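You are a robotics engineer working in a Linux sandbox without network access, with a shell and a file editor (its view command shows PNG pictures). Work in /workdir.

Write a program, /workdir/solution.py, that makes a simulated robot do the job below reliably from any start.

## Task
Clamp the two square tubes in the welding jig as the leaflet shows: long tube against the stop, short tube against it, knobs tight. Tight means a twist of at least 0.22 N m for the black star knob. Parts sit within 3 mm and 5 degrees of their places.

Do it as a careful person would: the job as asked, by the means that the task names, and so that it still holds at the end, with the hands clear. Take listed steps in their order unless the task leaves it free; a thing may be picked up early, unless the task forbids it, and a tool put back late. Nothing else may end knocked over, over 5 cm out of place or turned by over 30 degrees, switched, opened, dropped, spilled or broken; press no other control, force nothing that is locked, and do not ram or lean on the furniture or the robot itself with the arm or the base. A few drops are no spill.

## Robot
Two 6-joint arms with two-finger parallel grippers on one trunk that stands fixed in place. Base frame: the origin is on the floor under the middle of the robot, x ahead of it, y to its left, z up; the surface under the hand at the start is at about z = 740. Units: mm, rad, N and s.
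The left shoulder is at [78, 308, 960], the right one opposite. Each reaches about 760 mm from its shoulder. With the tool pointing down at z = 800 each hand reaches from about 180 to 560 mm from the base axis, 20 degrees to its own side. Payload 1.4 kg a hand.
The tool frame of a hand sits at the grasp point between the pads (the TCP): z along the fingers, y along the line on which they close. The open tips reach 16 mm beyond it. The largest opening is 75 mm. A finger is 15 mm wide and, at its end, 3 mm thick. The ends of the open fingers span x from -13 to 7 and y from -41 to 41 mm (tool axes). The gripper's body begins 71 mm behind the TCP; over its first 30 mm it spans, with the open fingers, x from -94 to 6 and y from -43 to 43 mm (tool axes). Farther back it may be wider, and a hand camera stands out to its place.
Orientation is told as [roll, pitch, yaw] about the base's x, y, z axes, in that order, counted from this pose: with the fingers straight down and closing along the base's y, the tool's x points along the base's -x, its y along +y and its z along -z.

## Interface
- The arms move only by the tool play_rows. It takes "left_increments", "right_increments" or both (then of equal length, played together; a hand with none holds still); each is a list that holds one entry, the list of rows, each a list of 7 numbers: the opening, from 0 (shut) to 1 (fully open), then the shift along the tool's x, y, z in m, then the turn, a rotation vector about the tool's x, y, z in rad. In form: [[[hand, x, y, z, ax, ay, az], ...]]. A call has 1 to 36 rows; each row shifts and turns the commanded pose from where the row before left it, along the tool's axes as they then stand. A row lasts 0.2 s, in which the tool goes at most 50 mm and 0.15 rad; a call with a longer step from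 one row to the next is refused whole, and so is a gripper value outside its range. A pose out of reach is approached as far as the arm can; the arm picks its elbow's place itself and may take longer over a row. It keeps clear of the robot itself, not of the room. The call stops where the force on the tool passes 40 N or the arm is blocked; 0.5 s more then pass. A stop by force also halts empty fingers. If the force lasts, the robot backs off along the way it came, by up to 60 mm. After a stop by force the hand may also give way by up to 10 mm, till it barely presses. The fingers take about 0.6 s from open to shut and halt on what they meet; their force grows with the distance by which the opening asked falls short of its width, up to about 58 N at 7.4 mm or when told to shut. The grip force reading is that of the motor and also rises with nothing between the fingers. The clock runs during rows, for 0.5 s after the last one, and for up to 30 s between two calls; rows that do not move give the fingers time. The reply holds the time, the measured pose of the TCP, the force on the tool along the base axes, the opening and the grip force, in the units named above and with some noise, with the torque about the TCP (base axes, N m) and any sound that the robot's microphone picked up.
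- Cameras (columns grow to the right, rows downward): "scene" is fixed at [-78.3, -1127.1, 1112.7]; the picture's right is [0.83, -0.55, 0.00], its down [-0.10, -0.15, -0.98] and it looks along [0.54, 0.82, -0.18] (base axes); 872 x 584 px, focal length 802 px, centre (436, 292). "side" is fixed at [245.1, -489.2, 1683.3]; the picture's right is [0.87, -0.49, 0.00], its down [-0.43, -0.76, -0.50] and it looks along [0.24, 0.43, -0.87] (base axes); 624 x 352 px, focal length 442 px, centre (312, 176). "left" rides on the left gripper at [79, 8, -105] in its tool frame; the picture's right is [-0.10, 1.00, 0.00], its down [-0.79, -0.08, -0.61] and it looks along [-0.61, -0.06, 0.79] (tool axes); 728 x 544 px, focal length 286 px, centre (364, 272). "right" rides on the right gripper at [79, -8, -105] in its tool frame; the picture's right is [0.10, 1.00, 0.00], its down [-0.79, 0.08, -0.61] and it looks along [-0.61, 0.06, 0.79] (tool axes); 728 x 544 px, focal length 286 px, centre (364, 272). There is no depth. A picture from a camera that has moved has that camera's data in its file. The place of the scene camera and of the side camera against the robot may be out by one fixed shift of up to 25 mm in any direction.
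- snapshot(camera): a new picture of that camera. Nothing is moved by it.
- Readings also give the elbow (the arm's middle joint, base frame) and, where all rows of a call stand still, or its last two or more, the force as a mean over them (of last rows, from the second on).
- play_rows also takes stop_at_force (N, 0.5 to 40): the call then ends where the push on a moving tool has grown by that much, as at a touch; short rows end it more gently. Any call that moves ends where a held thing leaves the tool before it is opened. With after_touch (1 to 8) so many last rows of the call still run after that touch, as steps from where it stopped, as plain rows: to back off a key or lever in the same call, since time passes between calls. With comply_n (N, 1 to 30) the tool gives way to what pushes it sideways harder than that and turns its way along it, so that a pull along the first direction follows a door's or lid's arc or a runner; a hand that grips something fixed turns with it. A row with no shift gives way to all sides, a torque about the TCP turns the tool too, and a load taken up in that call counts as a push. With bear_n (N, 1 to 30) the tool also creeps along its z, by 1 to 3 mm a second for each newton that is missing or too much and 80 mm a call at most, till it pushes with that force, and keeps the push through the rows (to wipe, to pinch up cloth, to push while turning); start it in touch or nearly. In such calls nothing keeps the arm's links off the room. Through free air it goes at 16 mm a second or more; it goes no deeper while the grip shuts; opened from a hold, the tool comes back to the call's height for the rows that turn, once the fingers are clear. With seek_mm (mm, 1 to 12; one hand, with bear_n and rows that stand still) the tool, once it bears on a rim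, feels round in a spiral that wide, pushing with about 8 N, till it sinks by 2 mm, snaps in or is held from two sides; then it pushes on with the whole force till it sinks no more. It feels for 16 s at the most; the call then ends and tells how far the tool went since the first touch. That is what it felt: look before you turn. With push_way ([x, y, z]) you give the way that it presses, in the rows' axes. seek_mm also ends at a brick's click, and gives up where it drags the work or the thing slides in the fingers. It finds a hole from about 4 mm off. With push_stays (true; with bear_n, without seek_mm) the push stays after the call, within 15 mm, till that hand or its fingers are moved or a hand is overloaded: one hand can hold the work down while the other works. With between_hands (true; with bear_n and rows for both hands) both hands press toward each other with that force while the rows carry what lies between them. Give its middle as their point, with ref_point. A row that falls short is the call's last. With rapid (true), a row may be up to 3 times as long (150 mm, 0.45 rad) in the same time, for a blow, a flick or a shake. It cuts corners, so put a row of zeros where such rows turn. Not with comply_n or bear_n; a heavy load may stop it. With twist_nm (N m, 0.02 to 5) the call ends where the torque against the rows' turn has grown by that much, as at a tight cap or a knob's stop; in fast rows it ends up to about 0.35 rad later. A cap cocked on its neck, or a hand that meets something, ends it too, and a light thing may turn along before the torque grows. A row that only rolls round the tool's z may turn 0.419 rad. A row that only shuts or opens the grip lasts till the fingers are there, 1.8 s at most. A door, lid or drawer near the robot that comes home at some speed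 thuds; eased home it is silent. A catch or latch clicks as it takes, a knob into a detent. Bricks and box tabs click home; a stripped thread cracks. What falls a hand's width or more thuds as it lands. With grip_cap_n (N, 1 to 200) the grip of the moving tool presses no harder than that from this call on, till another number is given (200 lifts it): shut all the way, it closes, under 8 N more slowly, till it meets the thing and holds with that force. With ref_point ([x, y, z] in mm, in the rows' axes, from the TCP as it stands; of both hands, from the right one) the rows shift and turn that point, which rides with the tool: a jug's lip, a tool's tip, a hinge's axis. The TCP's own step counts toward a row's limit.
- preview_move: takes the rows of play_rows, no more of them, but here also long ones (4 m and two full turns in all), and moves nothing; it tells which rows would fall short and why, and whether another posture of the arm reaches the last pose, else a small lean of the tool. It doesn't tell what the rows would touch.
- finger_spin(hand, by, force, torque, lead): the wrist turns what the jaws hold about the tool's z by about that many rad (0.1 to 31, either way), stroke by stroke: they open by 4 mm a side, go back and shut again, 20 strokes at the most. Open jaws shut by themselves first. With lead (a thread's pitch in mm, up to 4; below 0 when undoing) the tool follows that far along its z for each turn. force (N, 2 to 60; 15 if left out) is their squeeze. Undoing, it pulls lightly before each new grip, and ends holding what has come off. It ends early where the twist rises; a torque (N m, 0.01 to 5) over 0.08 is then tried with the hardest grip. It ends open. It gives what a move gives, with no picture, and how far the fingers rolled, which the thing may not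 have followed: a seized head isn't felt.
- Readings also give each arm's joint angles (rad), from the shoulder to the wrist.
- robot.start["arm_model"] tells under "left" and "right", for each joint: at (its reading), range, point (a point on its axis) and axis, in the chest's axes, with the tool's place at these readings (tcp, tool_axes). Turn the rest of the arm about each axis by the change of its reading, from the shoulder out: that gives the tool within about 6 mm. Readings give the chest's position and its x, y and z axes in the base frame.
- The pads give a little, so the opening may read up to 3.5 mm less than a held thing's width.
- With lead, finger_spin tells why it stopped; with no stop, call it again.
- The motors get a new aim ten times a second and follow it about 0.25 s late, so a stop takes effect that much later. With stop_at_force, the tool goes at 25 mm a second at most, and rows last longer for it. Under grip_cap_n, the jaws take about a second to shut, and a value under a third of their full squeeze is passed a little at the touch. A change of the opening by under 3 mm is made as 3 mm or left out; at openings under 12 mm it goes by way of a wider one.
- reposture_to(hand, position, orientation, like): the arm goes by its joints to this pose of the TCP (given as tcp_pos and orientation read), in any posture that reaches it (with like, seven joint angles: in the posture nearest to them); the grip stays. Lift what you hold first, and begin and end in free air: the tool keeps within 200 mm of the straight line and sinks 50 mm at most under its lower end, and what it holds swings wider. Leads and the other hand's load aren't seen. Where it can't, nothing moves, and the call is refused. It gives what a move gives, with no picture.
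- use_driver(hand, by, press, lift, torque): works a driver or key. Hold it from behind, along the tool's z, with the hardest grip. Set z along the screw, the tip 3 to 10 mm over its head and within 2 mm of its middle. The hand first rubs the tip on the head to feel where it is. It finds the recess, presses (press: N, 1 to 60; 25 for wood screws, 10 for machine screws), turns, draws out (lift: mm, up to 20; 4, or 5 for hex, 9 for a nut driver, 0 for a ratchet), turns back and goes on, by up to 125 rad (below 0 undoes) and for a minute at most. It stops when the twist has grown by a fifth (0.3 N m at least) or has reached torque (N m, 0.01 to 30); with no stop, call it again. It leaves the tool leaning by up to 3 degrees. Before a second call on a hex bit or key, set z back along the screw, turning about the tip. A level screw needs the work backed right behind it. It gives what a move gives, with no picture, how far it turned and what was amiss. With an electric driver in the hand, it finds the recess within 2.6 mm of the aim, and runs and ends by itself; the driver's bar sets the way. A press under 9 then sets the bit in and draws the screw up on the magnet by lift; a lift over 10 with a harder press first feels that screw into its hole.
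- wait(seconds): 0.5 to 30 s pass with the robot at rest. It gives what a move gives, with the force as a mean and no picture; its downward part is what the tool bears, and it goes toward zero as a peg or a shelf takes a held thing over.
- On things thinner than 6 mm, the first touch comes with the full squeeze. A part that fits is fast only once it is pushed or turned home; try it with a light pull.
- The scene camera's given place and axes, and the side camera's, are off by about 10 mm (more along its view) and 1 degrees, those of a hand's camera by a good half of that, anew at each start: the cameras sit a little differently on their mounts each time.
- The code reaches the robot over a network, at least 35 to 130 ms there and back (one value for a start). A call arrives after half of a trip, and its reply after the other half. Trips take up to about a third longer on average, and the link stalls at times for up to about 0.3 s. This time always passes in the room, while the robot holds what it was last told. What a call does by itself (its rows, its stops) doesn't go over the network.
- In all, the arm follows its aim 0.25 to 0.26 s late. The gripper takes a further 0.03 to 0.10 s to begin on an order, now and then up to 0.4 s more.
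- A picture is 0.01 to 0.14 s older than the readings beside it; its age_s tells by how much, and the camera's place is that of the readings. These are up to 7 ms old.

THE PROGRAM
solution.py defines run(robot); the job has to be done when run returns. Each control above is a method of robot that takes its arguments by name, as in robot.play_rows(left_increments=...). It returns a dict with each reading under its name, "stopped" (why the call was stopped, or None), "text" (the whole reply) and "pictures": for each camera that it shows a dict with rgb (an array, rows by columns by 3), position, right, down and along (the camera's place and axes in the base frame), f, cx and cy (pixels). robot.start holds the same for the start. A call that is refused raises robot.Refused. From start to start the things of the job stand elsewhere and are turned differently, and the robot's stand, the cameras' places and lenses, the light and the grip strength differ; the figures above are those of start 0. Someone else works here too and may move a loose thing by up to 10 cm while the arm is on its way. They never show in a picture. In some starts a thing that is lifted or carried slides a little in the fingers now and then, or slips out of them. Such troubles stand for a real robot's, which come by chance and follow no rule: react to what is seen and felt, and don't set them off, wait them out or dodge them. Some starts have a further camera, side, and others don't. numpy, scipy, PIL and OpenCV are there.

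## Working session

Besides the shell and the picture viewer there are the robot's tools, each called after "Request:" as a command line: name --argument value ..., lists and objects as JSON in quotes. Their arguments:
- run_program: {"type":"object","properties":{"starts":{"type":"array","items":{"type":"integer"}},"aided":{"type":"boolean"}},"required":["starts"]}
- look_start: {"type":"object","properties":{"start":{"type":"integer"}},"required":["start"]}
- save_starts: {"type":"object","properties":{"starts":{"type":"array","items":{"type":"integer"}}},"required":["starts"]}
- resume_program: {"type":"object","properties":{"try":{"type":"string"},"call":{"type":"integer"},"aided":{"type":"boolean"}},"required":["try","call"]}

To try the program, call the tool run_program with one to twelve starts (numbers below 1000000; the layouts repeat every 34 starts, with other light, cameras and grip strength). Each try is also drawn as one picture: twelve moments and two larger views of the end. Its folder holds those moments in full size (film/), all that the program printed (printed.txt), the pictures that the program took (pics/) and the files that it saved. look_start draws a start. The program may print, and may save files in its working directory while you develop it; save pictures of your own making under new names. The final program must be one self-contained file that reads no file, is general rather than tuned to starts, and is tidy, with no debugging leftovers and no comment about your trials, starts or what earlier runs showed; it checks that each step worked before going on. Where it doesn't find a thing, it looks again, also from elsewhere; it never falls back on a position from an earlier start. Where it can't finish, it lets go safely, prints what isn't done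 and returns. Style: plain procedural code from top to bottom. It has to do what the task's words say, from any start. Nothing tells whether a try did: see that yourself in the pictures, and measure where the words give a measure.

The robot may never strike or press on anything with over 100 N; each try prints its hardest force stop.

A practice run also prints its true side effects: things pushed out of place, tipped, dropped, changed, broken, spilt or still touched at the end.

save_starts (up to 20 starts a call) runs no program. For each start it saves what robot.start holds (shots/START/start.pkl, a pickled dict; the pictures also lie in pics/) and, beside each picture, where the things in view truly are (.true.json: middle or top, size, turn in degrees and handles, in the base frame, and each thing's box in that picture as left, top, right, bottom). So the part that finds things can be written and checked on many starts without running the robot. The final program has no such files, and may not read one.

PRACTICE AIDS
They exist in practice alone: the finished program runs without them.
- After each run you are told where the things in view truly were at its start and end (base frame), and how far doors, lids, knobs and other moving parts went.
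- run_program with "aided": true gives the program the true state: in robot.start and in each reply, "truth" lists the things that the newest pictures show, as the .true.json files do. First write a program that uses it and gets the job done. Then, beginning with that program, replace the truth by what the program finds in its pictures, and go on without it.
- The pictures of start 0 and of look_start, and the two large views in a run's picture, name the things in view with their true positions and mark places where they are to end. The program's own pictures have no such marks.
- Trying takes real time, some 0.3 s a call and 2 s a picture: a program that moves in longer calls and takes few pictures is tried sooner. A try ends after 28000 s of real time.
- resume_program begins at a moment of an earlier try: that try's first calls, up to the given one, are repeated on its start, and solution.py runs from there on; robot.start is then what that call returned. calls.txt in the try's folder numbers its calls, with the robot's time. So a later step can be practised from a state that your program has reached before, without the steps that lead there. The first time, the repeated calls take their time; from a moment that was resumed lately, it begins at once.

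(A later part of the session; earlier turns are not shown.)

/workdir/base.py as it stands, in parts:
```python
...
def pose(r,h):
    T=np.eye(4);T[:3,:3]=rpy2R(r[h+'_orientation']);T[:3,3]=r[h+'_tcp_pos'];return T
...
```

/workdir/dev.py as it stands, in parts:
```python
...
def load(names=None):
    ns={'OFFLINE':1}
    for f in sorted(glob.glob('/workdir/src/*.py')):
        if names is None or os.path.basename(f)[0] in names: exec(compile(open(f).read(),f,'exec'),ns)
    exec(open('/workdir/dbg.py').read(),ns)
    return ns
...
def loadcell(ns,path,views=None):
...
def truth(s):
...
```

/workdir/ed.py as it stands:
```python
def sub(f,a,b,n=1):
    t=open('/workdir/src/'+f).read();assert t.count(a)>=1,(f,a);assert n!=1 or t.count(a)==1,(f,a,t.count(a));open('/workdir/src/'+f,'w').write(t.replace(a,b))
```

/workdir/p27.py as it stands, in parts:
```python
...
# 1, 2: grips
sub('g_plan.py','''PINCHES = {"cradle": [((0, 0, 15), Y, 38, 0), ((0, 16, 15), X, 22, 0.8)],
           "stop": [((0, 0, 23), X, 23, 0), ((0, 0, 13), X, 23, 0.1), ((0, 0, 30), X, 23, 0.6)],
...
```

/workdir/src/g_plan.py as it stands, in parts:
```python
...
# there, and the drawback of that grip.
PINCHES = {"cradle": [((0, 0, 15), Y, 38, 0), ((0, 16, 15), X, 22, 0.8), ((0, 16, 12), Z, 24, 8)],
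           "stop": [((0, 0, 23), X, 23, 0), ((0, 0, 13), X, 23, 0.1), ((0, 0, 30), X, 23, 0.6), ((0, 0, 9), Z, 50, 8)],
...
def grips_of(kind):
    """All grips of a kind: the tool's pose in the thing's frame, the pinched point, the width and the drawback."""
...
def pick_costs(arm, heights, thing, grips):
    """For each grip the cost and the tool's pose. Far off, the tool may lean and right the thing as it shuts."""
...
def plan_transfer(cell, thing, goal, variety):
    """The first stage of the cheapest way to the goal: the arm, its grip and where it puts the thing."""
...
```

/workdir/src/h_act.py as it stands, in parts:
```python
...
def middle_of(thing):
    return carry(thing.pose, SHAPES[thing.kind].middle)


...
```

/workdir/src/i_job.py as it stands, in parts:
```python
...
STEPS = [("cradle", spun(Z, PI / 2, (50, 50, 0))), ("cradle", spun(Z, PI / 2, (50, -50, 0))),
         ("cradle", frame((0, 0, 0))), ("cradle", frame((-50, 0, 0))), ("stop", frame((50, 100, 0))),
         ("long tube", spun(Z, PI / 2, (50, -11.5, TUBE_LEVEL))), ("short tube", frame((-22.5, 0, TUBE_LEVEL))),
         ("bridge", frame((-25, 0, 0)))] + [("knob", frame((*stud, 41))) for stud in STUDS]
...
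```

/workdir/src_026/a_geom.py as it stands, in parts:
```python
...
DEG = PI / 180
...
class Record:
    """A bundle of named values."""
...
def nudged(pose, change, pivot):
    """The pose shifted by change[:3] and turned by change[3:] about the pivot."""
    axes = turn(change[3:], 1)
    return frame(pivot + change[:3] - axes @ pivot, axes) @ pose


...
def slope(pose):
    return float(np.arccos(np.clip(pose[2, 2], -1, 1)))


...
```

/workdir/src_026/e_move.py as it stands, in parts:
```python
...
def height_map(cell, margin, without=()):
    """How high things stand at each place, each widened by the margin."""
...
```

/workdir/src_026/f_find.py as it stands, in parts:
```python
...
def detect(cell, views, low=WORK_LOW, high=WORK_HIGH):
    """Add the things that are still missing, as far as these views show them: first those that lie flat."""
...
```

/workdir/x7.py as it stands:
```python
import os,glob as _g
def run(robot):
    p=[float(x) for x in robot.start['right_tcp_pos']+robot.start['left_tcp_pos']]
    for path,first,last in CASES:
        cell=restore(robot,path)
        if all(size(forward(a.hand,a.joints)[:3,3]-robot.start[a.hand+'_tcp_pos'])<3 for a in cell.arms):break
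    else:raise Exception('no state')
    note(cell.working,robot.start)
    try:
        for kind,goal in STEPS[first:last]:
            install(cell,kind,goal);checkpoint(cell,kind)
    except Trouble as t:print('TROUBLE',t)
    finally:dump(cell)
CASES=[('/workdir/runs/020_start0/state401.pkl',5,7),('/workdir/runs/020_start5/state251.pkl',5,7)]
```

```bash
cd /workdir && grep -n -E "^knob|SETBACK|cand knob|refit knob" runs/026_start14/log.txt | tail -22; python3 - <<'EOF'
from dev import *
print([t for t in truth(14) if t[0]=='knob'])
EOF
grep -h "cand knob" runs/02[56]_start*/log.txt | awk '{for(i=1;i<=NF;i++){if($i=="score")s=$(i+1);if($i=="tint")t=$(i+1)}; if(s>0.55)print s,t}' | sort -n | tr '\n' ';'
for f in runs/026_start23/state2{04,12,20,28}.pkl; do python3 - <<EOF
import pickle
print([(t['pose'][:3,3].round(),t['placed']) for t in pickle.load(open('$f','rb'))['things'] if t['kind']=='cradle'])
EOF
done; grep -n "cand cradle" runs/026_start23/log.txt | tail -5
```

```text
40:   cand knob False [-130.  -197.5] score 0.8 648 tint 1.14 [-126.3  -196.8     5.25] 0.42
41:   cand knob False [ -95.  -112.5] score 0.36 291 tint 0.0 [ -80.02 -120.92  -11.91] 70.94
42:   cand knob False [-95.  -37.5] score 0.34 222 tint 0.0 [-85.1  -41.21 -11.24] 91.0
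43:   cand knob False [-95.  55.] score 0.36 369 tint 0.0 [-84.57  38.62 -11.4 ] 87.26
44:   cand knob False [-227.5 -372.5] score 0.64 690 tint 0.38 [-234.44 -367.35   -9.35] 89.69
45:   cand knob False [-234.44 -367.35] score 0.65 678 tint 0.38 [-234.35 -367.45   -9.2 ] 89.47
200:knob left 0.94 direct 31.5 tilt [-24.24   0.35] [-126.21 -196.75   -8.55] 0.42
201:  refit knob 0.85 146 [ 2.31  1.74  0.24 -0.35 -0.14  0.7 ]
235:knob left 6.96 direct 31.5 tilt [16.7  16.59] [-220.38 -368.22   -9.18] 89.47
236:  refit knob 0.61 136 [ 1.92  1.38 -0.09 -0.13  2.21 -1.63]
[('knob', array([-125., -196.,    6.]), 35.0, 0), ('knob', array([-233., -365.,   -9.]), -93.0, 90)]
0.58 0.3;0.64 0.38;0.65 0.38;0.66 1.05;0.73 1.02;0.74 1.07;0.74 1.24;0.74 1.37;0.75 0.77;0.75 1.08;0.75 1.12;0.75 1.29;0.75 1.49;0.76 1.19;0.76 1.21;0.76 1.43;0.77 1.18;0.77 1.22;0.77 1.28;0.77 1.31;0.77 1.33;0.78 0.67;0.78 0.7;0.78 1.02;0.78 1.19;0.79 1.14;0.79 1.16;0.79 1.21;0.79 1.44;0.8 1.07;0.8 1.14;0.81 0.71;0.81 1.1;0.81 1.2;0.81 1.26;0.81 1.32;0.82 0.96;0.82 0.99;0.82 1.05;0.82 1.27;0.83 0.93;0.84 1.28;0.85 1.05;[(array([0., 0., 0.]), True), (array([ 50., -50.,   0.]), True), (array([50., 50.,  0.]), True)]
[(array([0., 0., 0.]), True), (array([ 50., -50.,   0.]), True), (array([50., 50.,  0.]), True)]
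[(array([0., 0., 0.]), True), (array([ 50., -50.,   0.]), True), (array([50., 50.,  0.]), True)]
[(array([0., 0., 0.]), True), (array([ 50., -50.,   0.]), True), (array([50., 50.,  0.]), True)]
150:   cand cradle False [224.08 256.86] score 0.79 867 tint 0.82 [213.89 259.62 -15.42] 89.98
155:   cand cradle False [206.39 249.62] score 0.82 894 tint 0.87 [214.08 259.43 -16.1 ] 90.1
160:   cand cradle False [204.08 251.93] score 0.77 914 tint 0.76 [214.26 258.72 -15.43] 89.56
165:   cand cradle False [226.76 256.22] score 0.78 898 tint 0.86 [214.58 259.06 -16.43] 90.17
170:   cand cradle False [204.58 254.06] score 0.8 850 tint 0.81 [213.99 259.87 -15.48] 90.38
```

```bash
cd /workdir && cat > t38.py <<'EOF'
from dev import *
ns=load();globals().update(ns)
c=loadcell(ns,'runs/026_start23/cell.pkl');c.working=c.arms[0]
detect(c,c.views[-4:],np.array([100.,150]),np.array([330.,400]))
for t in c.things:
    if t.kind=='cradle' and not t.placed:
        print(t.pose)
        t0=time.time();p=plan_transfer(c,t,STEPS[3][1],0);print(p.cost,p.arm.hand,p.direct,p.width,np.arcsin(p.tool[2,:2])/DEG,p.target[:3,3],slope(p.target)/DEG,time.time()-t0)
        g=grips_of('cradle');h=height_map(c,4,[t]);cs,tl=pick_costs(c.arms[0],h,t,g);print(np.isfinite(cs).sum(),cs.min(),g.widths[np.isfinite(cs)])
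        for a in range(0,180,15):
            u=Record(kind='cradle',pose=nudged(t.pose,np.r_[0,0,0,0,0,a*DEG],middle_of(t)));cs,tl=pick_costs(c.arms[0],h,u,g);k=cs.argmin();print(a,u.pose[:2,1],cs[k],g.widths[k],np.arcsin(tl[k][2,:2])/DEG)
EOF
python3 t38.py
```

```text
   cand cradle False [205.  252.5] score 0.8 850 tint 0.81 [213.95 259.87 -15.46] 90.38
[[  0.     0.99   0.1  213.54]
 [  0.01   0.1   -0.99 263.84]
 [ -1.     0.    -0.01 -14.77]
 [  0.     0.     0.     1.  ]]
inf left True 38 [0. 0.] [0. 0. 0.] 90.0 0.5500423908233643
0 inf []
0 [0.99 0.1 ] inf 38 [0. 0.]
15 [0.93 0.36] inf 38 [0. 0.]
30 [0.81 0.59] inf 38 [0. 0.]
45 [0.63 0.78] inf 38 [0. 0.]
60 [0.41 0.91] 5.816809759742084 38 [-41.62   6.2 ]
75 [0.16 0.99] 2.2541700829625233 38 [-45.62   0.23]
90 [-0.1   0.99] 2.092830833114237 38 [-45.62   0.23]
105 [-0.36  0.93] 2.191787165660305 38 [-45.62   0.23]
120 [-0.59  0.81] 3.1481898671752813 38 [-45.62   0.23]
135 [-0.78  0.63] inf 38 [0. 0.]
150 [-0.91  0.41] inf 38 [0. 0.]
165 [-0.99  0.16] inf 38 [0. 0.]
```

```bash
cd /workdir && python3 - <<'EOF'
from ed import sub
sub('g_plan.py','''((0, 16, 15), X, 22, 0.8), ((0, 16, 12), Z, 24, 8)],''','''((0, 16, 15), X, 22, 0.8)] + [((x, 18, 12), Z, 24, 8) for x in (-4, 4)],''')
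EOF
python3 t38.py
```

```text
   cand cradle False [205.  252.5] score 0.8 850 tint 0.81 [213.95 259.87 -15.46] 90.38
[[  0.     0.99   0.1  213.54]
 [  0.01   0.1   -0.99 263.84]
 [ -1.     0.    -0.01 -14.77]
 [  0.     0.     0.     1.  ]]
18.041390827581083 left False 24 [-36.23   0.38] [-75.39 238.81   3.34] 90.0 1.850151538848877
3 5.153942060430664 [24 24 24]
0 [0.99 0.1 ] 5.153942060430664 24 [-40.23   0.38]
15 [0.93 0.36] 5.417095173100714 24 [-40.23   0.38]
30 [0.81 0.59] 7.745203045201149 24 [-40.23   0.38]
45 [0.63 0.78] 13.586508997431011 24 [-40.23  -5.72]
60 [0.41 0.91] 5.816809759742084 38 [-41.62   6.2 ]
75 [0.16 0.99] 2.2541700829625233 38 [-45.62   0.23]
90 [-0.1   0.99] 2.092830833114237 38 [-45.62   0.23]
105 [-0.36  0.93] 2.191787165660305 38 [-45.62   0.23]
120 [-0.59  0.81] 3.1481898671752813 38 [-45.62   0.23]
135 [-0.78  0.63] 12.62325698223113 24 [-43.77   5.39]
150 [-0.91  0.41] 5.787074709933963 24 [-43.77  -0.38]
165 [-0.99  0.16] 6.466113580618846 24 [-39.77  -0.38]
```

```bash
cd /workdir && sed -i "s|^CASES=.*|CASES=[('/workdir/runs/026_start23/state212.pkl',3,4)]|" x7.py && python3 build.py x7.py && python3 -c "import ast;ast.parse(open('solution.py').read())" && cat build.py show.py
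```

```text
2012 lines
import sys,glob
extra=sys.argv[1] if len(sys.argv)>1 else None
final=extra=='final'
text=''.join(open(f).read() for f in sorted(glob.glob('/workdir/src/*.py')))
if final:
    text=''.join(l for l in text.splitlines(True) if not l.rstrip().endswith('#DBG'))
else:
    text+='\n'+open('/workdir/dbg.py').read()
    if extra:text+='\n'+open(extra).read()
open('/workdir/solution.py','w').write(text.rstrip()+'\n')
compile(text,'solution.py','exec');print(len(text.splitlines()),'lines')
import sys,glob,re
# compact digest of run logs
for a in sys.argv[1:]:
  for d in sorted(glob.glob('/workdir/runs/%s*'%a)):
    L=open(d+'/log.txt').read().split('\n');print('#',d.split('/')[-1]);i=next((k for k,l in enumerate(L) if 'checkpoint' in l and 'ready' in l),-1);out=''
    for l in L[i+1:]:
        if re.match(r'(cradle|stop|long tube|short tube|bridge|knob|strokes) ',l):out+='\n'+re.sub(r'\s+',' ',l)
        elif 'seated after' in l:out+=' |taps '+l.split()[2]
        elif l.startswith('  in place'):out+=' |ok? '+l.split()[2]
        elif l.startswith('  refit') and float(l.split('[')[0].split()[-2])<.66:out+=' |'+' '.join(l.split('[')[0].split())
        elif l.startswith('  in hand') and float(l.split()[3])<.55:out+=' |hand '+l.split()[3]
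        elif 'SETBACK' in l:out+='\n  '+l
        elif 'stopped' in l and 'torque grew' not in l:out+='\n  '+l[:170]
        elif 'checkpoint' in l:out+=' @'+l.split()[2]
    print(out.lstrip('\n'))
```

Request:
resume_program --try "026_start23" --call 212

```text
start 23: the program ran to its end; ended at 615 s after 165 calls; force stops 0; side effects: none; picture: runs/027_start23/film.png
truly, at the start (base frame, mm): fixture plate middle [490.0, 130.0, 781.0], turned -90.0 degrees; blue tube cradle middle [345.0, 520.0, 760.0], turned 72.0 degrees; blue tube cradle middle [713.0, 430.0, 760.0], turned -50.0 degrees; blue tube cradle middle [470.0, 430.0, 762.0], turned -90.0 degrees; blue tube cradle middle [470.0, 350.0, 762.0], turned -90.0 degrees; orange end stop middle [640.0, 410.0, 752.0], turned -93.0 degrees; long square tube middle [632.0, -109.0, 765.0], turned -158.0 degrees; short square tube middle [499.0, -166.0, 770.0], turned -90.0 degrees; red clamp bridge middle [434.0, -166.0, 778.0], turned -90.0 degrees; black star knob middle [343.0, -83.0, 772.0], turned 161.0 degrees; black star knob middle [353.0, -230.0, 772.0], turned -130.0 degrees; locator rack middle [470.0, 390.0, 749.0], turned -90.0 degrees; tube board middle [454.0, -166.0, 749.0], turned -90.0 degrees
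truly, at the end (base frame, mm): fixture plate middle [490.0, 130.0, 781.0], turned -90.0 degrees; blue tube cradle middle [540.0, 180.0, 770.0], turned -90.0 degrees; blue tube cradle middle [440.0, 130.0, 770.0], turned 0.0 degrees; blue tube cradle middle [540.0, 81.0, 770.0], turned 90.0 degrees; blue tube cradle middle [490.0, 130.0, 770.0], turned -180.0 degrees; orange end stop middle [637.0, 374.0, 752.0], turned 87.0 degrees; long square tube middle [632.0, -109.0, 765.0], turned -158.0 degrees; short square tube middle [499.0, -166.0, 770.0], turned -90.0 degrees; red clamp bridge middle [434.0, -166.0, 778.0], turned -90.0 degrees; black star knob middle [343.0, -83.0, 772.0], turned 161.0 degrees; black star knob middle [353.0, -230.0, 772.0], turned -130.0 degrees; locator rack middle [470.0, 390.0, 749.0], turned -90.0 degrees; tube board middle [454.0, -166.0, 749.0], turned -90.0 degrees; leaflet middle [833.0, 178.0, 873.0], turned -87.0 degrees
```

```bash
cd /workdir && grep -v "stage\|cand" runs/027_start23/log.txt | cut -c1-170 | head -50; python3 build.py
```

```text
  refit board 0.88 275 [ 0.21 -0.72  0.03  0.2   0.13 -0.06]
  refit rack 0.95 325 [-0.77  0.53 -0.15 -0.11  0.02  0.01]
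  refit bridge 0.84 905 [-0.13 -0.29 -1.39  0.06  0.99 -0.08]
  refit long tube 0.72 1319 [ 0.08  0.05 -1.27  0.97  0.51 -0.12]
  refit short tube 0.66 632 [ 0.67 -0.51 -1.97  0.42 -0.62 -0.06]
  refit knob 0.7 591 [ 0.31 -0.26 -0.43  0.13 -0.52 -0.87]
  refit knob 0.71 632 [-0.01 -0.49  0.07  0.4   0.12  0.17]
  refit stop 0.72 725 [-0.47  0.06  0.12 -0.37 -0.37 -0.06]
cradle left 17.91 VIA 24 tilt [-40.3    0.16] [213.67 263.48 -14.84] 90.16
  refit cradle 0.79 171 [-0.76  0.33 -0.19  0.11  0.26 -0.35]
  at grip [-0.09  0.26  1.73 -0.1  -0.22  0.18] [0.6 0.  0.2] slant 0.0
  closed [-0.07 -0.04  1.24 -0.07 -0.04  0.11] 23.1 [-1.2 -0.3  0.9] 50.2
  in hand None 0.74 122 [ 0.11  0.01  0.39 -0.18  0.41 -0.21] width 23.1
cradle left 3.0 direct 38 tilt [33.98  1.63] [ -2.41 265.86   3.4 ] 89.99
  refit cradle 0.77 209 [ 0.16 -1.04 -0.19  0.62  0.53  0.16]
  at grip [-0.09  0.9   0.44  0.1   0.16 -0.09] [-0.5  0.2  0.3] slant 0.0
  closed [-0.09  0.99  0.44  0.1   0.16  0.03] 37.6 [-0.5  0.6  0.1] 49.3
  in hand None 0.81 188 [ 0.61  0.08  0.42  0.25 -0.85 -0.03] width 37.6
  plate 0.82 376 [-0.08  0.54  0.63  0.06 -0.04  0.02]
  seen at inf [-2.85  1.27 22.7   0.71  0.14 -0.58]
  in hand None 0.77 190 [ 0.45  0.05 -0.22  0.23 -0.84  0.4 ] width 37.6
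  plate 0.81 355 [-0.2   1.09  0.41 -0.01  0.06 -0.01]
  seen at 15.37 [ 5.59 -3.1  15.9   0.   -2.12 -0.01]
  in hand 15.96 0.76 190 [ 0.11  0.04 -0.08  0.16 -0.2   0.13] width 37.6
  touch off [ 5.52 -3.08 15.87  0.02 -2.32 -0.21]
  in hand None 0.8 190 [-0.09  0.03 -0.07 -0.04  0.39 -0.07] width 37.6
  plate 0.82 351 [ 0.29  1.42  0.32 -0.03  0.03  0.1 ]
  seen at 14.7 [ 0.69 -0.72 15.03 -0.11  0.21  0.13]
  in hand 15.84 0.81 190 [ 0.03  0.03 -0.34 -0.01  0.64 -0.01] width 37.6
  touch off [ 0.2  -0.7  15.16 -0.12  0.85  0.15]
  in hand None 0.76 190 [ 0.36 -0.03 -0.07  0.03 -1.05  0.08] width 37.6
  plate 0.81 355 [ 0.31  1.95  0.35 -0.02  0.05  0.08]
  seen at 15.6 [ 0.65  0.01 15.64  0.12 -1.43  0.05]
  in hand 15.9 0.76 190 [ 0.09  0.01 -0.15 -0.02  0.04  0.25] width 37.6
  touch off [ 0.46  0.07 15.66  0.33 -1.38 -0.08]
  in hand None 0.7 189 [-0.14  0.13  0.5   0.07 -0.39 -0.58] width 37.6
  plate 0.82 356 [ 0.23  1.43  0.06 -0.04  0.07  0.06]
  seen at 15.3 [ 1.42  1.01 15.72 -0.07 -0.86  0.69]
  in hand 15.62 0.72 189 [-0.16  0.    0.32  0.01 -0.01 -0.34] width 37.6
  touch off [ 1.77  0.95 15.66 -0.35 -0.87  0.88]
  seated after 5 -0.23
  plate 0.8 354 [ 0.31  1.62  0.36 -0.03  0.02  0.2 ]
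  in place 0.85 156 [ 0.38 -0.21 -0.36  0.23 -0.45  0.01] 2.54
== checkpoint 377 cradle t 615.0 531.3 views 63 MB 341 cpu 21.17
1997 lines
```

Request:
run_program --starts '[25,26,27,29,64,31,32,33,16,21]'

```text
start 25: the program ran to its end; ended at 1420 s after 702 calls; force stops 0; side effects: none; picture: runs/028_start25/film.png
truly, at the start (base frame, mm): fixture plate middle [440.0, 80.0, 781.0], turned -90.0 degrees; blue tube cradle middle [390.0, 481.0, 760.0], turned 66.0 degrees; blue tube cradle middle [333.0, 466.0, 760.0], turned 173.0 degrees; blue tube cradle middle [420.0, 380.0, 762.0], turned -90.0 degrees; blue tube cradle middle [420.0, 300.0, 762.0], turned -90.0 degrees; orange end stop middle [646.0, 375.0, 765.0], turned -78.0 degrees; long square tube middle [519.0, -206.0, 770.0], turned -84.0 degrees; short square tube middle [455.0, -213.0, 770.0], turned -84.0 degrees; red clamp bridge middle [390.0, -220.0, 778.0], turned -84.0 degrees; black star knob middle [241.0, -167.0, 754.0], turned 176.0 degrees; black star knob middle [259.0, -272.0, 756.0], turned -95.0 degrees; tube board middle [410.0, -217.0, 749.0], turned -84.0 degrees; locator rack middle [420.0, 340.0, 749.0], turned -90.0 degrees
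truly, at the end (base frame, mm): fixture plate middle [440.0, 80.0, 781.0], turned -90.0 degrees; blue tube cradle middle [490.0, 130.0, 770.0], turned -90.0 degrees; blue tube cradle middle [490.0, 30.0, 770.0], turned 90.0 degrees; blue tube cradle middle [440.0, 80.0, 770.0], turned 180.0 degrees; blue tube cradle middle [390.0, 80.0, 770.0], turned -2.0 degrees; orange end stop middle [490.0, 180.0, 775.0], turned -140.0 degrees; long square tube middle [491.0, 69.0, 786.0], turned -90.0 degrees; short square tube middle [418.0, 80.0, 786.0], turned -1.0 degrees; red clamp bridge middle [415.0, 79.0, 786.0], turned -90.0 degrees; black star knob middle [415.0, 125.0, 821.0], turned -171.0 degrees; black star knob middle [415.0, 35.0, 821.0], turned 162.0 degrees; locator rack middle [420.0, 340.0, 749.0], turned -90.0 degrees; tube board middle [410.0, -217.0, 749.0], turned -84.0 degrees
Trying again: the cradle slipped out of the fingers
Trying again: the cradle lies where no grip takes it to its place
Trying again: the short tube has shifted in the fingers
Trying again: the short tube has shifted in the fingers
Trying again: the short tube is no longer where it was

start 26: the program ran to its end; ended at 1139 s after 516 calls; force stops 0; side effects: none; picture: runs/028_start26/film.png
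truly, at the start (base frame, mm): fixture plate middle [390.0, 130.0, 781.0], turned -90.0 degrees; blue tube cradle middle [256.0, 527.0, 760.0], turned -130.0 degrees; blue tube cradle middle [315.0, 511.0, 760.0], turned 3.0 degrees; blue tube cradle middle [370.0, 430.0, 762.0], turned -90.0 degrees; blue tube cradle middle [370.0, 350.0, 762.0], turned -90.0 degrees; orange end stop middle [541.0, 485.0, 765.0], turned -99.0 degrees; long square tube middle [517.0, -182.0, 767.0], turned 113.0 degrees; short square tube middle [407.0, -173.0, 770.0], turned -90.0 degrees; red clamp bridge middle [332.0, -130.0, 778.0], turned -75.0 degrees; black star knob middle [234.0, -88.0, 772.0], turned -11.0 degrees; black star knob middle [206.0, -248.0, 756.0], turned -99.0 degrees; tube board middle [362.0, -173.0, 749.0], turned -90.0 degrees; locator rack middle [370.0, 390.0, 749.0], turned -90.0 degrees
truly, at the end (base frame, mm): fixture plate middle [390.0, 130.0, 781.0], turned -90.0 degrees; blue tube cradle middle [440.0, 80.0, 770.0], turned 90.0 degrees; blue tube cradle middle [440.0, 180.0, 770.0], turned -90.0 degrees; blue tube cradle middle [390.0, 130.0, 770.0], turned -179.0 degrees; blue tube cradle middle [340.0, 130.0, 770.0], turned -179.0 degrees; orange end stop middle [440.0, 231.0, 775.0], turned -99.0 degrees; long square tube middle [440.0, 119.0, 786.0], turned 90.0 degrees; short square tube middle [368.0, 130.0, 786.0], turned -179.0 degrees; red clamp bridge middle [365.0, 129.0, 786.0], turned -90.0 degrees; black star knob middle [365.0, 175.0, 821.0], turned -124.0 degrees; black star knob middle [365.0, 85.0, 821.0], turned -169.0 degrees; locator rack middle [370.0, 390.0, 749.0], turned -90.0 degrees; tube board middle [362.0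, -173.0, 749.0], turned -90.0 degrees
Trying again: the short tube has shifted in the fingers

start 27: the program ran to its end; ended at 1091 s after 501 calls; force stops 0; side effects: none; picture: runs/028_start27/film.png
truly, at the start (base frame, mm): fixture plate middle [440.0, 80.0, 781.0], turned -90.0 degrees; blue tube cradle middle [611.0, 434.0, 760.0], turned -96.0 degrees; blue tube cradle middle [264.0, 443.0, 760.0], turned 113.0 degrees; blue tube cradle middle [420.0, 380.0, 762.0], turned -90.0 degrees; blue tube cradle middle [420.0, 300.0, 762.0], turned -90.0 degrees; orange end stop middle [500.0, 340.0, 767.0], turned -90.0 degrees; long square tube middle [581.0, -239.0, 752.0], turned 86.0 degrees; short square tube middle [433.0, -191.0, 770.0], turned -83.0 degrees; red clamp bridge middle [375.0, -201.0, 778.0], turned -88.0 degrees; black star knob middle [296.0, -147.0, 772.0], turned 15.0 degrees; black star knob middle [320.0, -318.0, 772.0], turned -167.0 degrees; tube board middle [395.0, -201.0, 749.0], turned -88.0 degrees; locator rack middle [420.0, 340.0, 749.0], turned -90.0 degrees
truly, at the end (base frame, mm): fixture plate middle [440.0, 80.0, 781.0], turned -90.0 degrees; blue tube cradle middle [390.0, 80.0, 770.0], turned 180.0 degrees; blue tube cradle middle [490.0, 130.0, 770.0], turned -90.0 degrees; blue tube cradle middle [490.0, 30.0, 770.0], turned 90.0 degrees; blue tube cradle middle [440.0, 80.0, 770.0], turned 180.0 degrees; orange end stop middle [490.0, 181.0, 775.0], turned -120.0 degrees; long square tube middle [491.0, 69.0, 786.0], turned 90.0 degrees; short square tube middle [418.0, 80.0, 786.0], turned 180.0 degrees; red clamp bridge middle [416.0, 80.0, 786.0], turned -90.0 degrees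; black star knob middle [415.0, 125.0, 821.0], turned 73.0 degrees; black star knob middle [415.0, 35.0, 821.0], turned 144.0 degrees; locator rack middle [420.0, 340.0, 749.0], turned -90.0 degrees; tube board middle [395.0, -201.0, 749.0], turned -88.0 degrees

start 29: the program ran to its end; ended at 1098 s after 504 calls; force stops 0; side effects: none; picture: runs/028_start29/film.png
truly, at the start (base frame, mm): fixture plate middle [490.0, 130.0, 781.0], turned -90.0 degrees; blue tube cradle middle [307.0, 446.0, 760.0], turned 60.0 degrees; blue tube cradle middle [390.0, 350.0, 762.0], turned -90.0 degrees; blue tube cradle middle [470.0, 430.0, 762.0], turned -90.0 degrees; blue tube cradle middle [470.0, 350.0, 762.0], turned -90.0 degrees; orange end stop middle [505.0, 511.0, 765.0], turned 116.0 degrees; long square tube middle [574.0, -151.0, 770.0], turned -91.0 degrees; short square tube middle [509.0, -150.0, 770.0], turned -91.0 degrees; red clamp bridge middle [444.0, -150.0, 778.0], turned -91.0 degrees; black star knob middle [281.0, -82.0, 754.0], turned 139.0 degrees; black star knob middle [305.0, -218.0, 755.0], turned -154.0 degrees; locator rack middle [470.0, 390.0, 749.0], turned -90.0 degrees; tube board middle [464.0, -150.0, 749.0], turned -91.0 degrees
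truly, at the end (base frame, mm): fixture plate middle [490.0, 130.0, 781.0], turned -90.0 degrees; blue tube cradle middle [540.0, 180.0, 770.0], turned -90.0 degrees; blue tube cradle middle [490.0, 130.0, 770.0], turned 180.0 degrees; blue tube cradle middle [540.0, 80.0, 770.0], turned 91.0 degrees; blue tube cradle middle [440.0, 131.0, 770.0], turned 179.0 degrees; orange end stop middle [540.0, 231.0, 775.0], turned 72.0 degrees; long square tube middle [540.0, 119.0, 786.0], turned -90.0 degrees; short square tube middle [468.0, 130.0, 786.0], turned 179.0 degrees; red clamp bridge middle [465.0, 131.0, 786.0], turned -90.0 degrees; black star knob middle [465.0, 175.0, 821.0], turned -152.0 degrees; black star knob middle [465.0, 85.0, 821.0], turned -96.0 degrees; locator rack middle [470.0, 390.0, 749.0], turned -90.0 degrees
Trying again: the short tube is no longer where it was

start 64: the program ran to its end; ended at 1295 s after 598 calls; force stops 0; side effects: none; picture: runs/028_start64/film.png
truly, at the start (base frame, mm): fixture plate middle [440.0, 80.0, 781.0], turned -90.0 degrees; blue tube cradle middle [390.0, 483.0, 760.0], turned -116.0 degrees; blue tube cradle middle [313.0, 449.0, 757.0], turned 23.0 degrees; blue tube cradle middle [420.0, 380.0, 762.0], turned -90.0 degrees; blue tube cradle middle [420.0, 300.0, 762.0], turned -90.0 degrees; orange end stop middle [500.0, 340.0, 767.0], turned -90.0 degrees; long square tube middle [581.0, -212.0, 766.0], turned -24.0 degrees; short square tube middle [454.0, -219.0, 770.0], turned -90.0 degrees; red clamp bridge middle [389.0, -219.0, 778.0], turned -90.0 degrees; black star knob middle [293.0, -152.0, 772.0], turned -89.0 degrees; black star knob middle [293.0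, -396.0, 754.0], turned 10.0 degrees; locator rack middle [420.0, 340.0, 749.0], turned -90.0 degrees; tube board middle [409.0, -219.0, 749.0], turned -90.0 degrees
truly, at the end (base frame, mm): fixture plate middle [440.0, 80.0, 781.0], turned -90.0 degrees; blue tube cradle middle [490.0, 130.0, 770.0], turned 90.0 degrees; blue tube cradle middle [390.0, 80.0, 770.0], turned 179.0 degrees; blue tube cradle middle [490.0, 30.0, 770.0], turned 90.0 degrees; blue tube cradle middle [440.0, 80.0, 770.0], turned 0.0 degrees; orange end stop middle [490.0, 180.0, 775.0], turned -121.0 degrees; long square tube middle [491.0, 69.0, 786.0], turned 90.0 degrees; short square tube middle [418.0, 80.0, 786.0], turned -1.0 degrees; red clamp bridge middle [416.0, 79.0, 786.0], turned -90.0 degrees; black star knob middle [415.0, 125.0, 821.0], turned -46.0 degrees; black star knob middle [415.0, 35.0, 821.0], turned 176.0 degrees; locator rack middle [420.0, 340.0, 749.0], turned -90.0 degrees; tube board middle [409.0, -219.0, 749.0], turned -90.0 degrees
Trying again: the short tube has shifted in the fingers
Trying again: the short tube is no longer where it was

start 31: the program ran to its end; ended at 1365 s after 624 calls; force stops 2, the hardest at 40 N; side effects: none; picture: runs/028_start31/film.png
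truly, at the start (base frame, mm): fixture plate middle [440.0, 30.0, 781.0], turned -90.0 degrees; blue tube cradle middle [270.0, 355.0, 760.0], turned 173.0 degrees; blue tube cradle middle [414.0, 421.0, 760.0], turned -128.0 degrees; blue tube cradle middle [420.0, 330.0, 762.0], turned -90.0 degrees; blue tube cradle middle [420.0, 250.0, 762.0], turned -90.0 degrees; orange end stop middle [500.0, 290.0, 767.0], turned -90.0 degrees; long square tube middle [520.0, -265.0, 770.0], turned -90.0 degrees; short square tube middle [455.0, -265.0, 770.0], turned -90.0 degrees; red clamp bridge middle [377.0, -278.0, 778.0], turned 128.0 degrees; black star knob middle [229.0, -237.0, 754.0], turned 175.0 degrees; black star knob middle [233.0, -315.0, 757.0], turned 81.0 degrees; tube board middle [410.0, -265.0, 749.0], turned -90.0 degrees; locator rack middle [420.0, 290.0, 749.0], turned -90.0 degrees
truly, at the end (base frame, mm): fixture plate middle [440.0, 30.0, 781.0], turned -90.0 degrees; blue tube cradle middle [390.0, 30.0, 770.0], turned -1.0 degrees; blue tube cradle middle [490.0, 80.0, 770.0], turned 90.0 degrees; blue tube cradle middle [490.0, -20.0, 770.0], turned 90.0 degrees; blue tube cradle middle [440.0, 30.0, 770.0], turned 0.0 degrees; orange end stop middle [490.0, 130.0, 775.0], turned -92.0 degrees; long square tube middle [491.0, 19.0, 786.0], turned -90.0 degrees; short square tube middle [418.0, 30.0, 786.0], turned 0.0 degrees; red clamp bridge middle [416.0, 30.0, 786.0], turned -90.0 degrees; black star knob middle [415.0, 75.0, 821.0], turned 101.0 degrees; black star knob middle [415.0, -15.0, 821.0], turned 58.0 degrees; locator rack middle [420.0, 290.0, 749.0], turned -90.0 degrees; tube board middle [410.0, -265.0, 749.0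], turned -90.0 degrees
Trying again: the short tube has shifted in the fingers
Trying again: the short tube is no longer where it was
Trying again: the short tube has shifted in the fingers
Trying again: the short tube is no longer where it was
Trying again: the short tube has shifted in the fingers
Trying again: the short tube is no longer where it was
Trying again: the short tube has shifted in the fingers
Trying again: the short tube is no longer where it was

start 32: the program ran to its end; ended at 909 s after 482 calls; force stops 0; side effects: none; picture: runs/028_start32/film.png
truly, at the start (base frame, mm): fixture plate middle [390.0, 180.0, 781.0], turned -90.0 degrees; blue tube cradle middle [398.0, 608.0, 760.0], turned -122.0 degrees; blue tube cradle middle [204.0, 498.0, 760.0], turned 103.0 degrees; blue tube cradle middle [370.0, 480.0, 762.0], turned -90.0 degrees; blue tube cradle middle [370.0, 400.0, 762.0], turned -90.0 degrees; orange end stop middle [576.0, 499.0, 765.0], turned 54.0 degrees; long square tube middle [533.0, -115.0, 752.0], turned -88.0 degrees; short square tube middle [405.0, -115.0, 770.0], turned -90.0 degrees; red clamp bridge middle [340.0, -115.0, 778.0], turned -90.0 degrees; black star knob middle [197.0, -68.0, 754.0], turned -72.0 degrees; black star knob middle [185.0, -137.0, 754.0], turned 81.0 degrees; tube board middle [360.0, -115.0, 749.0], turned -90.0 degrees; locator rack middle [370.0, 440.0, 749.0], turned -90.0 degrees
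truly, at the end (base frame, mm): fixture plate middle [390.0, 180.0, 781.0], turned -90.0 degrees; blue tube cradle middle [440.0, 130.0, 770.0], turned 90.0 degrees; blue tube cradle middle [440.0, 231.0, 770.0], turned -90.0 degrees; blue tube cradle middle [390.0, 180.0, 770.0], turned 179.0 degrees; blue tube cradle middle [340.0, 181.0, 770.0], turned 179.0 degrees; orange end stop middle [440.0, 281.0, 775.0], turned -26.0 degrees; long square tube middle [441.0, 169.0, 786.0], turned -90.0 degrees; short square tube middle [368.0, 181.0, 786.0], turned -1.0 degrees; red clamp bridge middle [364.0, 180.0, 787.0], turned -90.0 degrees; black star knob middle [197.0, -68.0, 754.0], turned -72.0 degrees; black star knob middle [185.0, -137.0, 754.0], turned 81.0 degrees; locator rack middle [370.0, 440.0, 749.0], turned -90.0 degrees
Trying again: the bridge was not gripped as meant
Trying again: the knob is no longer where it was
Trying again: the knob is no longer where it was
Trying again: the left arm is held up
Trying again: the left arm is held up
Trying again: the left arm is held up
Trying again: the left arm is held up
Trying again: the left arm is held up
Trying again: the left arm is held up
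Trying again: the left arm is held up
Trying again: the left arm is held up
Stopped: the knob does not get into its place. Not done: knob, knob.

start 33: the program ran to its end; ended at 914 s after 512 calls; force stops 0; side effects: none; picture: runs/028_start33/film.png
truly, at the start (base frame, mm): fixture plate middle [440.0, -20.0, 781.0], turned -90.0 degrees; blue tube cradle middle [448.0, 391.0, 760.0], turned 48.0 degrees; blue tube cradle middle [316.0, 412.0, 760.0], turned 159.0 degrees; blue tube cradle middle [420.0, 280.0, 762.0], turned -90.0 degrees; blue tube cradle middle [420.0, 200.0, 762.0], turned -90.0 degrees; orange end stop middle [596.0, 277.0, 765.0], turned -152.0 degrees; long square tube middle [546.0, -285.0, 769.0], turned -55.0 degrees; short square tube middle [446.0, -303.0, 770.0], turned -87.0 degrees; red clamp bridge middle [381.0, -307.0, 778.0], turned -87.0 degrees; black star knob middle [326.0, -238.0, 772.0], turned -147.0 degrees; black star knob middle [331.0, -400.0, 772.0], turned -115.0 degrees; tube board middle [401.0, -306.0, 749.0], turned -87.0 degrees; locator rack middle [420.0, 240.0, 749.0], turned -90.0 degrees
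truly, at the end (base frame, mm): fixture plate middle [440.0, -20.0, 781.0], turned -90.0 degrees; blue tube cradle middle [490.0, 30.0, 770.0], turned -90.0 degrees; blue tube cradle middle [440.0, -20.0, 770.0], turned -178.0 degrees; blue tube cradle middle [390.0, -20.0, 770.0], turned 31.0 degrees; blue tube cradle middle [490.0, -70.0, 770.0], turned -90.0 degrees; orange end stop middle [490.0, 80.0, 775.0], turned 178.0 degrees; long square tube middle [491.0, -31.0, 786.0], turned 90.0 degrees; short square tube middle [311.0, 43.0, 752.0], turned -119.0 degrees; red clamp bridge middle [381.0, -307.0, 778.0], turned -87.0 degrees; black star knob middle [326.0, -238.0, 772.0], turned -147.0 degrees; black star knob middle [331.0, -400.0, 772.0], turned -115.0 degrees; tube board middle [401.0, -306.0, 749.0], turned -87.0 degrees; locator rack middle [420.0, 240.0, 749.0], turned -90.0 degrees
Trying again: the short tube has shifted in the fingers
Trying again: the short tube has shifted in the fingers
Trying again: the short tube has shifted in the fingers
Trying again: the short tube has shifted in the fingers
Trying again: the short tube is no longer where it was
Trying again: the short tube has shifted in the fingers
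Trying again: the short tube has shifted in the fingers
Trying again: the short tube has shifted in the fingers
Trying again: the short tube has shifted in the fingers
Trying again: the short tube has shifted in the fingers
Stopped: the short tube does not get into its place. Not done: short tube, bridge, knob, knob.

start 16: the program ran to its end; ended at 1158 s after 525 calls; force stops 0; side effects: none; picture: runs/028_start16/film.png
truly, at the start (base frame, mm): fixture plate middle [440.0, 130.0, 781.0], turned -90.0 degrees; blue tube cradle middle [625.0, 442.0, 760.0], turned -114.0 degrees; blue tube cradle middle [253.0, 477.0, 760.0], turned -139.0 degrees; blue tube cradle middle [420.0, 430.0, 762.0], turned -90.0 degrees; blue tube cradle middle [420.0, 350.0, 762.0], turned -90.0 degrees; orange end stop middle [500.0, 390.0, 767.0], turned -90.0 degrees; long square tube middle [524.0, -177.0, 770.0], turned -92.0 degrees; short square tube middle [459.0, -175.0, 770.0], turned -92.0 degrees; red clamp bridge middle [410.0, -182.0, 778.0], turned 93.0 degrees; black star knob middle [233.0, -131.0, 754.0], turned -43.0 degrees; black star knob middle [297.0, -308.0, 755.0], turned 168.0 degrees; tube board middle [414.0, -174.0, 749.0], turned -92.0 degrees; locator rack middle [420.0, 390.0, 749.0], turned -90.0 degrees
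truly, at the end (base frame, mm): fixture plate middle [440.0, 130.0, 781.0], turned -90.0 degrees; blue tube cradle middle [390.0, 130.0, 770.0], turned 180.0 degrees; blue tube cradle middle [440.0, 130.0, 770.0], turned -180.0 degrees; blue tube cradle middle [490.0, 181.0, 770.0], turned 90.0 degrees; blue tube cradle middle [490.0, 81.0, 770.0], turned 90.0 degrees; orange end stop middle [490.0, 231.0, 775.0], turned -108.0 degrees; long square tube middle [491.0, 119.0, 786.0], turned -90.0 degrees; short square tube middle [418.0, 130.0, 786.0], turned -180.0 degrees; red clamp bridge middle [416.0, 131.0, 786.0], turned 90.0 degrees; black star knob middle [415.0, 175.0, 821.0], turned -78.0 degrees; black star knob middle [415.0, 85.0, 821.0], turned -23.0 degrees; locator rack middle [420.0, 390.0, 749.0], turned -90.0 degrees; tube board middle [414.0, -174.0, 749.0], turned -92.0 degrees
Trying again: the cradle slipped out of the fingers

start 21: the program ran to its end; ended at 1196 s after 575 calls; force stops 0; side effects: none; picture: runs/028_start21/film.png
truly, at the start (base frame, mm): fixture plate middle [440.0, 180.0, 781.0], turned -90.0 degrees; blue tube cradle middle [571.0, 544.0, 760.0], turned -52.0 degrees; blue tube cradle middle [432.0, 604.0, 760.0], turned 161.0 degrees; blue tube cradle middle [420.0, 480.0, 762.0], turned -90.0 degrees; blue tube cradle middle [420.0, 400.0, 762.0], turned -90.0 degrees; orange end stop middle [500.0, 440.0, 767.0], turned -90.0 degrees; long square tube middle [594.0, -107.0, 764.0], turned -138.0 degrees; short square tube middle [455.0, -115.0, 770.0], turned -90.0 degrees; red clamp bridge middle [390.0, -115.0, 778.0], turned -90.0 degrees; black star knob middle [254.0,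 -84.0, 756.0], turned 149.0 degrees; black star knob middle [314.0, -220.0, 772.0], turned -31.0 degrees; locator rack middle [420.0, 440.0, 749.0], turned -90.0 degrees; tube board middle [410.0, -115.0, 749.0], turned -90.0 degrees
truly, at the end (base frame, mm): fixture plate middle [440.0, 180.0, 781.0], turned -90.0 degrees; blue tube cradle middle [390.0, 181.0, 770.0], turned 179.0 degrees; blue tube cradle middle [490.0, 130.0, 770.0], turned 90.0 degrees; blue tube cradle middle [440.0, 180.0, 770.0], turned 179.0 degrees; blue tube cradle middle [490.0, 230.0, 770.0], turned 90.0 degrees; orange end stop middle [490.0, 281.0, 775.0], turned -109.0 degrees; long square tube middle [491.0, 169.0, 786.0], turned -90.0 degrees; short square tube middle [418.0, 181.0, 786.0], turned -1.0 degrees; red clamp bridge middle [416.0, 180.0, 786.0], turned -90.0 degrees; black star knob middle [415.0, 135.0, 821.0], turned -124.0 degrees; black star knob middle [415.0, 225.0, 821.0], turned 88.0 degrees; locator rack middle [420.0, 440.0, 749.0], turned -90.0 degrees
Trying again: the cradle slipped out of the fingers
```

```bash
cd /workdir && for s in 26 33; do echo "## $s"; n=$(grep -n "^short tube" runs/028_start$s/log.txt | head -1 | cut -d: -f1); tail -n +$n runs/028_start$s/log.txt | grep -v "stage\|cand" | cut -c1-140 | head -34; done
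```

```text
## 26
short tube right 2.05 direct 25 tilt [-12.02   0.34] [  16.32 -303.87    4.33] 0.34
  refit short tube 0.83 180 [ 0.28  0.56 -0.54 -0.02  0.06 -0.1 ]
  at grip [-0.74  0.34  0.88  0.18  0.12  0.06] [-0.2 -0.3  0.3] slant 0.0
  closed [-0.54  0.73  0.56  0.07 -0.05  0.03] 24.7 [-1.   0.   2.5] 59.1
  in hand None 0.93 105 [  5.28   0.02  13.17   0.28 -37.1    0.46] width 24.8
  plate 0.95 267 [ 0.46  0.19  0.45 -0.01  0.01 -0.01]
  seen at inf [-11.48  -3.24  47.22  -0.97 -36.78  -0.35]
SETBACK the short tube has shifted in the fingers
  in hand None 0.92 101 [-4.86 -0.   -2.09  0.08 -2.43 -0.24] width 24.7
short tube right 1.73 direct 25 tilt [-15.16  -4.96] [  51.9  -238.62   19.72] 5.91
  refit short tube 0.57 228 [ 0.41 -0.26 -0.03  2.07  1.53 -2.68]
  at grip [-0.81 -1.81 -0.   -0.07  0.28 -0.05] [-1.   0.1  0.3] slant 0.0
  closed [-0.42 -1.43 -0.02 -0.16  0.15 -0.03] 24.5 [ 0.2 -0.6  0.9] 59.1
  in hand None 0.71 128 [ 2.19  0.45  3.96 -0.    5.97  1.58] width 24.5
  plate 0.95 269 [ 0.43 -0.06  0.18 -0.01  0.02 -0.03]
  seen at inf [-2.43 -3.25 25.06 -0.3   5.82 -1.62]
  seated after 1 6.63
shove right 1.45 [ 0.    0.34 -0.94] [-1.  0.  0.]
  shoved [ 2.52  0.65  0.59 -0.21  1.9   0.5 ] [-3.3 -1.2  0.1]
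  plate 0.93 135 [-0.22  0.61  0.26  0.05  0.    0.02]
  in place 0.89 182 [ 0.25 -0.02 -0.24  0.44 -0.8   0.39] 9.24
== checkpoint 279 short tube t 413.1 490.1 views 75 MB 404 cpu 57.63
bridge right 1.45 direct 22.0 tilt [-20.04   0.2 ] [ -58.55 -260.5    -8.18] 0.21
  refit bridge 0.96 182 [ 0.14  0.47 -0.41  0.3  -0.26 -0.11]
  at grip [-0.49  0.47 -0.25 -0.1   0.02  0.03] [ 0.1 -0.2  0.1] slant 0.0
  closed [ 0.01  0.16 -0.35 -0.07 -0.08 -0.  ] 21.2 [-0.7  0.7  0.9] 58.7
  in hand None 0.96 128 [-0.38  0.03  0.27 -0.13  0.1   0.08] width 21.2
  plate 0.93 116 [ 0.06  0.32  0.18  0.01 -0.02 -0.02]
  seen at inf [-1.61 -5.87 27.1  -1.66  1.22 -0.04]
  seated after 1 -0.25
  plate 0.95 192 [-0.16  0.6  -0.08  0.04  0.01 -0.04]
  in place 0.95 154 [ 0.04 -0.09 -0.65  0.39  0.33 -0.14] 9.59
== checkpoint 301 bridge t 413.1 523.6 views 78 MB 404 cpu 58.75
knob left 0.88 direct 31.5 tilt [ 7.81 -0.07] [-156.29 -218.     -8.23] 0.2
## 33
short tube right 1.37 direct 25 tilt [-6.2   0.07] [   4.75 -283.85    4.5 ] 0.21
  refit short tube 0.75 172 [ 1.1  -0.19 -0.19 -0.94 -0.06  0.02]
  at grip [ 0.22  0.2   0.95  0.24 -0.28  0.14] [ 0.3 -0.9  0. ] slant 0.0
  closed [-1.05 -0.09 -0.25  0.23  0.11  0.05] 24.6 [-0.8 -0.6  0.2] 59.8
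  in hand None 0.95 102 [  3.4    0.26   8.76  -0.09 -33.12   0.47] width 24.6
  plate 0.84 264 [ 0.66  0.39  0.24  0.07 -0.06 -0.06]
  seen at inf [-10.62  -2.76  52.15  -0.8  -32.48  -0.31]
SETBACK the short tube has shifted in the fingers
  in hand None 0.96 69 [-11.44   0.02  -5.67   0.05  -5.05  -0.29] width 24.9
short tube left 1.41 direct 25 tilt [-13.58   0.35] [-128.1   -81.49   -3.53] 178.38
  refit short tube 0.65 180 [ 3.4  -1.4  -0.17 -1.35 -0.18  1.53]
  at grip [ 0.26 -0.84  0.94 -0.16 -0.13 -0.03] [ 0.6 -0.3  0.5] slant 0.0
  closed [ 0.05 -0.33 -0.56 -0.17 -0.14 -0.03] 24.6 [ 0.1 -1.8  1.2] 60.4
  in hand None 0.96 102 [  4.38   0.08  12.67  -0.15 -36.26  -0.29] width 24.6
  plate 0.9 265 [ 1.09 -0.04  0.14 -0.02 -0.04  0.06]
  seen at inf [-12.5    0.1   50.16   0.1  -35.72   0.06]
SETBACK the short tube has shifted in the fingers
  in hand None 0.9 96 [-7.04 -0.   -3.14  0.   -2.89 -0.12] width 24.6
short tube left 1.45 direct 25 tilt [-7.51  1.44] [-156.81   34.28   -2.  ] 177.91
  refit short tube 0.57 180 [ 8.37  3.22 -0.11 -0.77  0.2   0.8 ]
  at grip [ 0.77  0.21 -0.63  0.23 -0.34  0.  ] [-0.8  0.5  1. ] slant 0.0
  closed [ 0.89  0.11 -1.    0.05 -0.39  0.01] 24.6 [-0.1 -0.4  0. ] 59.8
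  in hand None 0.75 126 [1.13 0.56 4.57 0.66 9.03 0.37] width 24.6
  plate 0.91 254 [ 1.06  0.02  0.06 -0.02 -0.03  0.05]
  seen at inf [-5.    1.16 22.1  -0.32  9.64 -0.71]
  in hand None 0.89 108 [  3.39  -0.4   12.65  -0.05 -39.28  -1.33] width 24.6
  plate 0.89 266 [ 1.1  -0.03 -0.05 -0.03 -0.03  0.07]
  seen at 19.72 [ -5.64   0.3   37.75   0.02 -39.19   0.76]
SETBACK the short tube has shifted in the fingers
  in hand None 0.94 70 [-10.48  -0.04  -4.57  -0.14  -4.12   1.44] width 24.6
short tube left 1.42 direct 25 tilt [-18.57   1.32] [-151.15   59.92   -2.51] 1.44
  refit short tube 0.6 228 [-0.03  1.13 -0.11 -1.98  1.06  0.02]
  at grip [ 1.78  0.04 -0.08  0.16 -0.24  0.17] [ 0.2 -0.1  1. ] slant 0.0
  closed [ 1.57 -0.17 -0.48  0.12 -0.29  0.07] 24.6 [ 0.9 -0.7  1.2] 59.5
```

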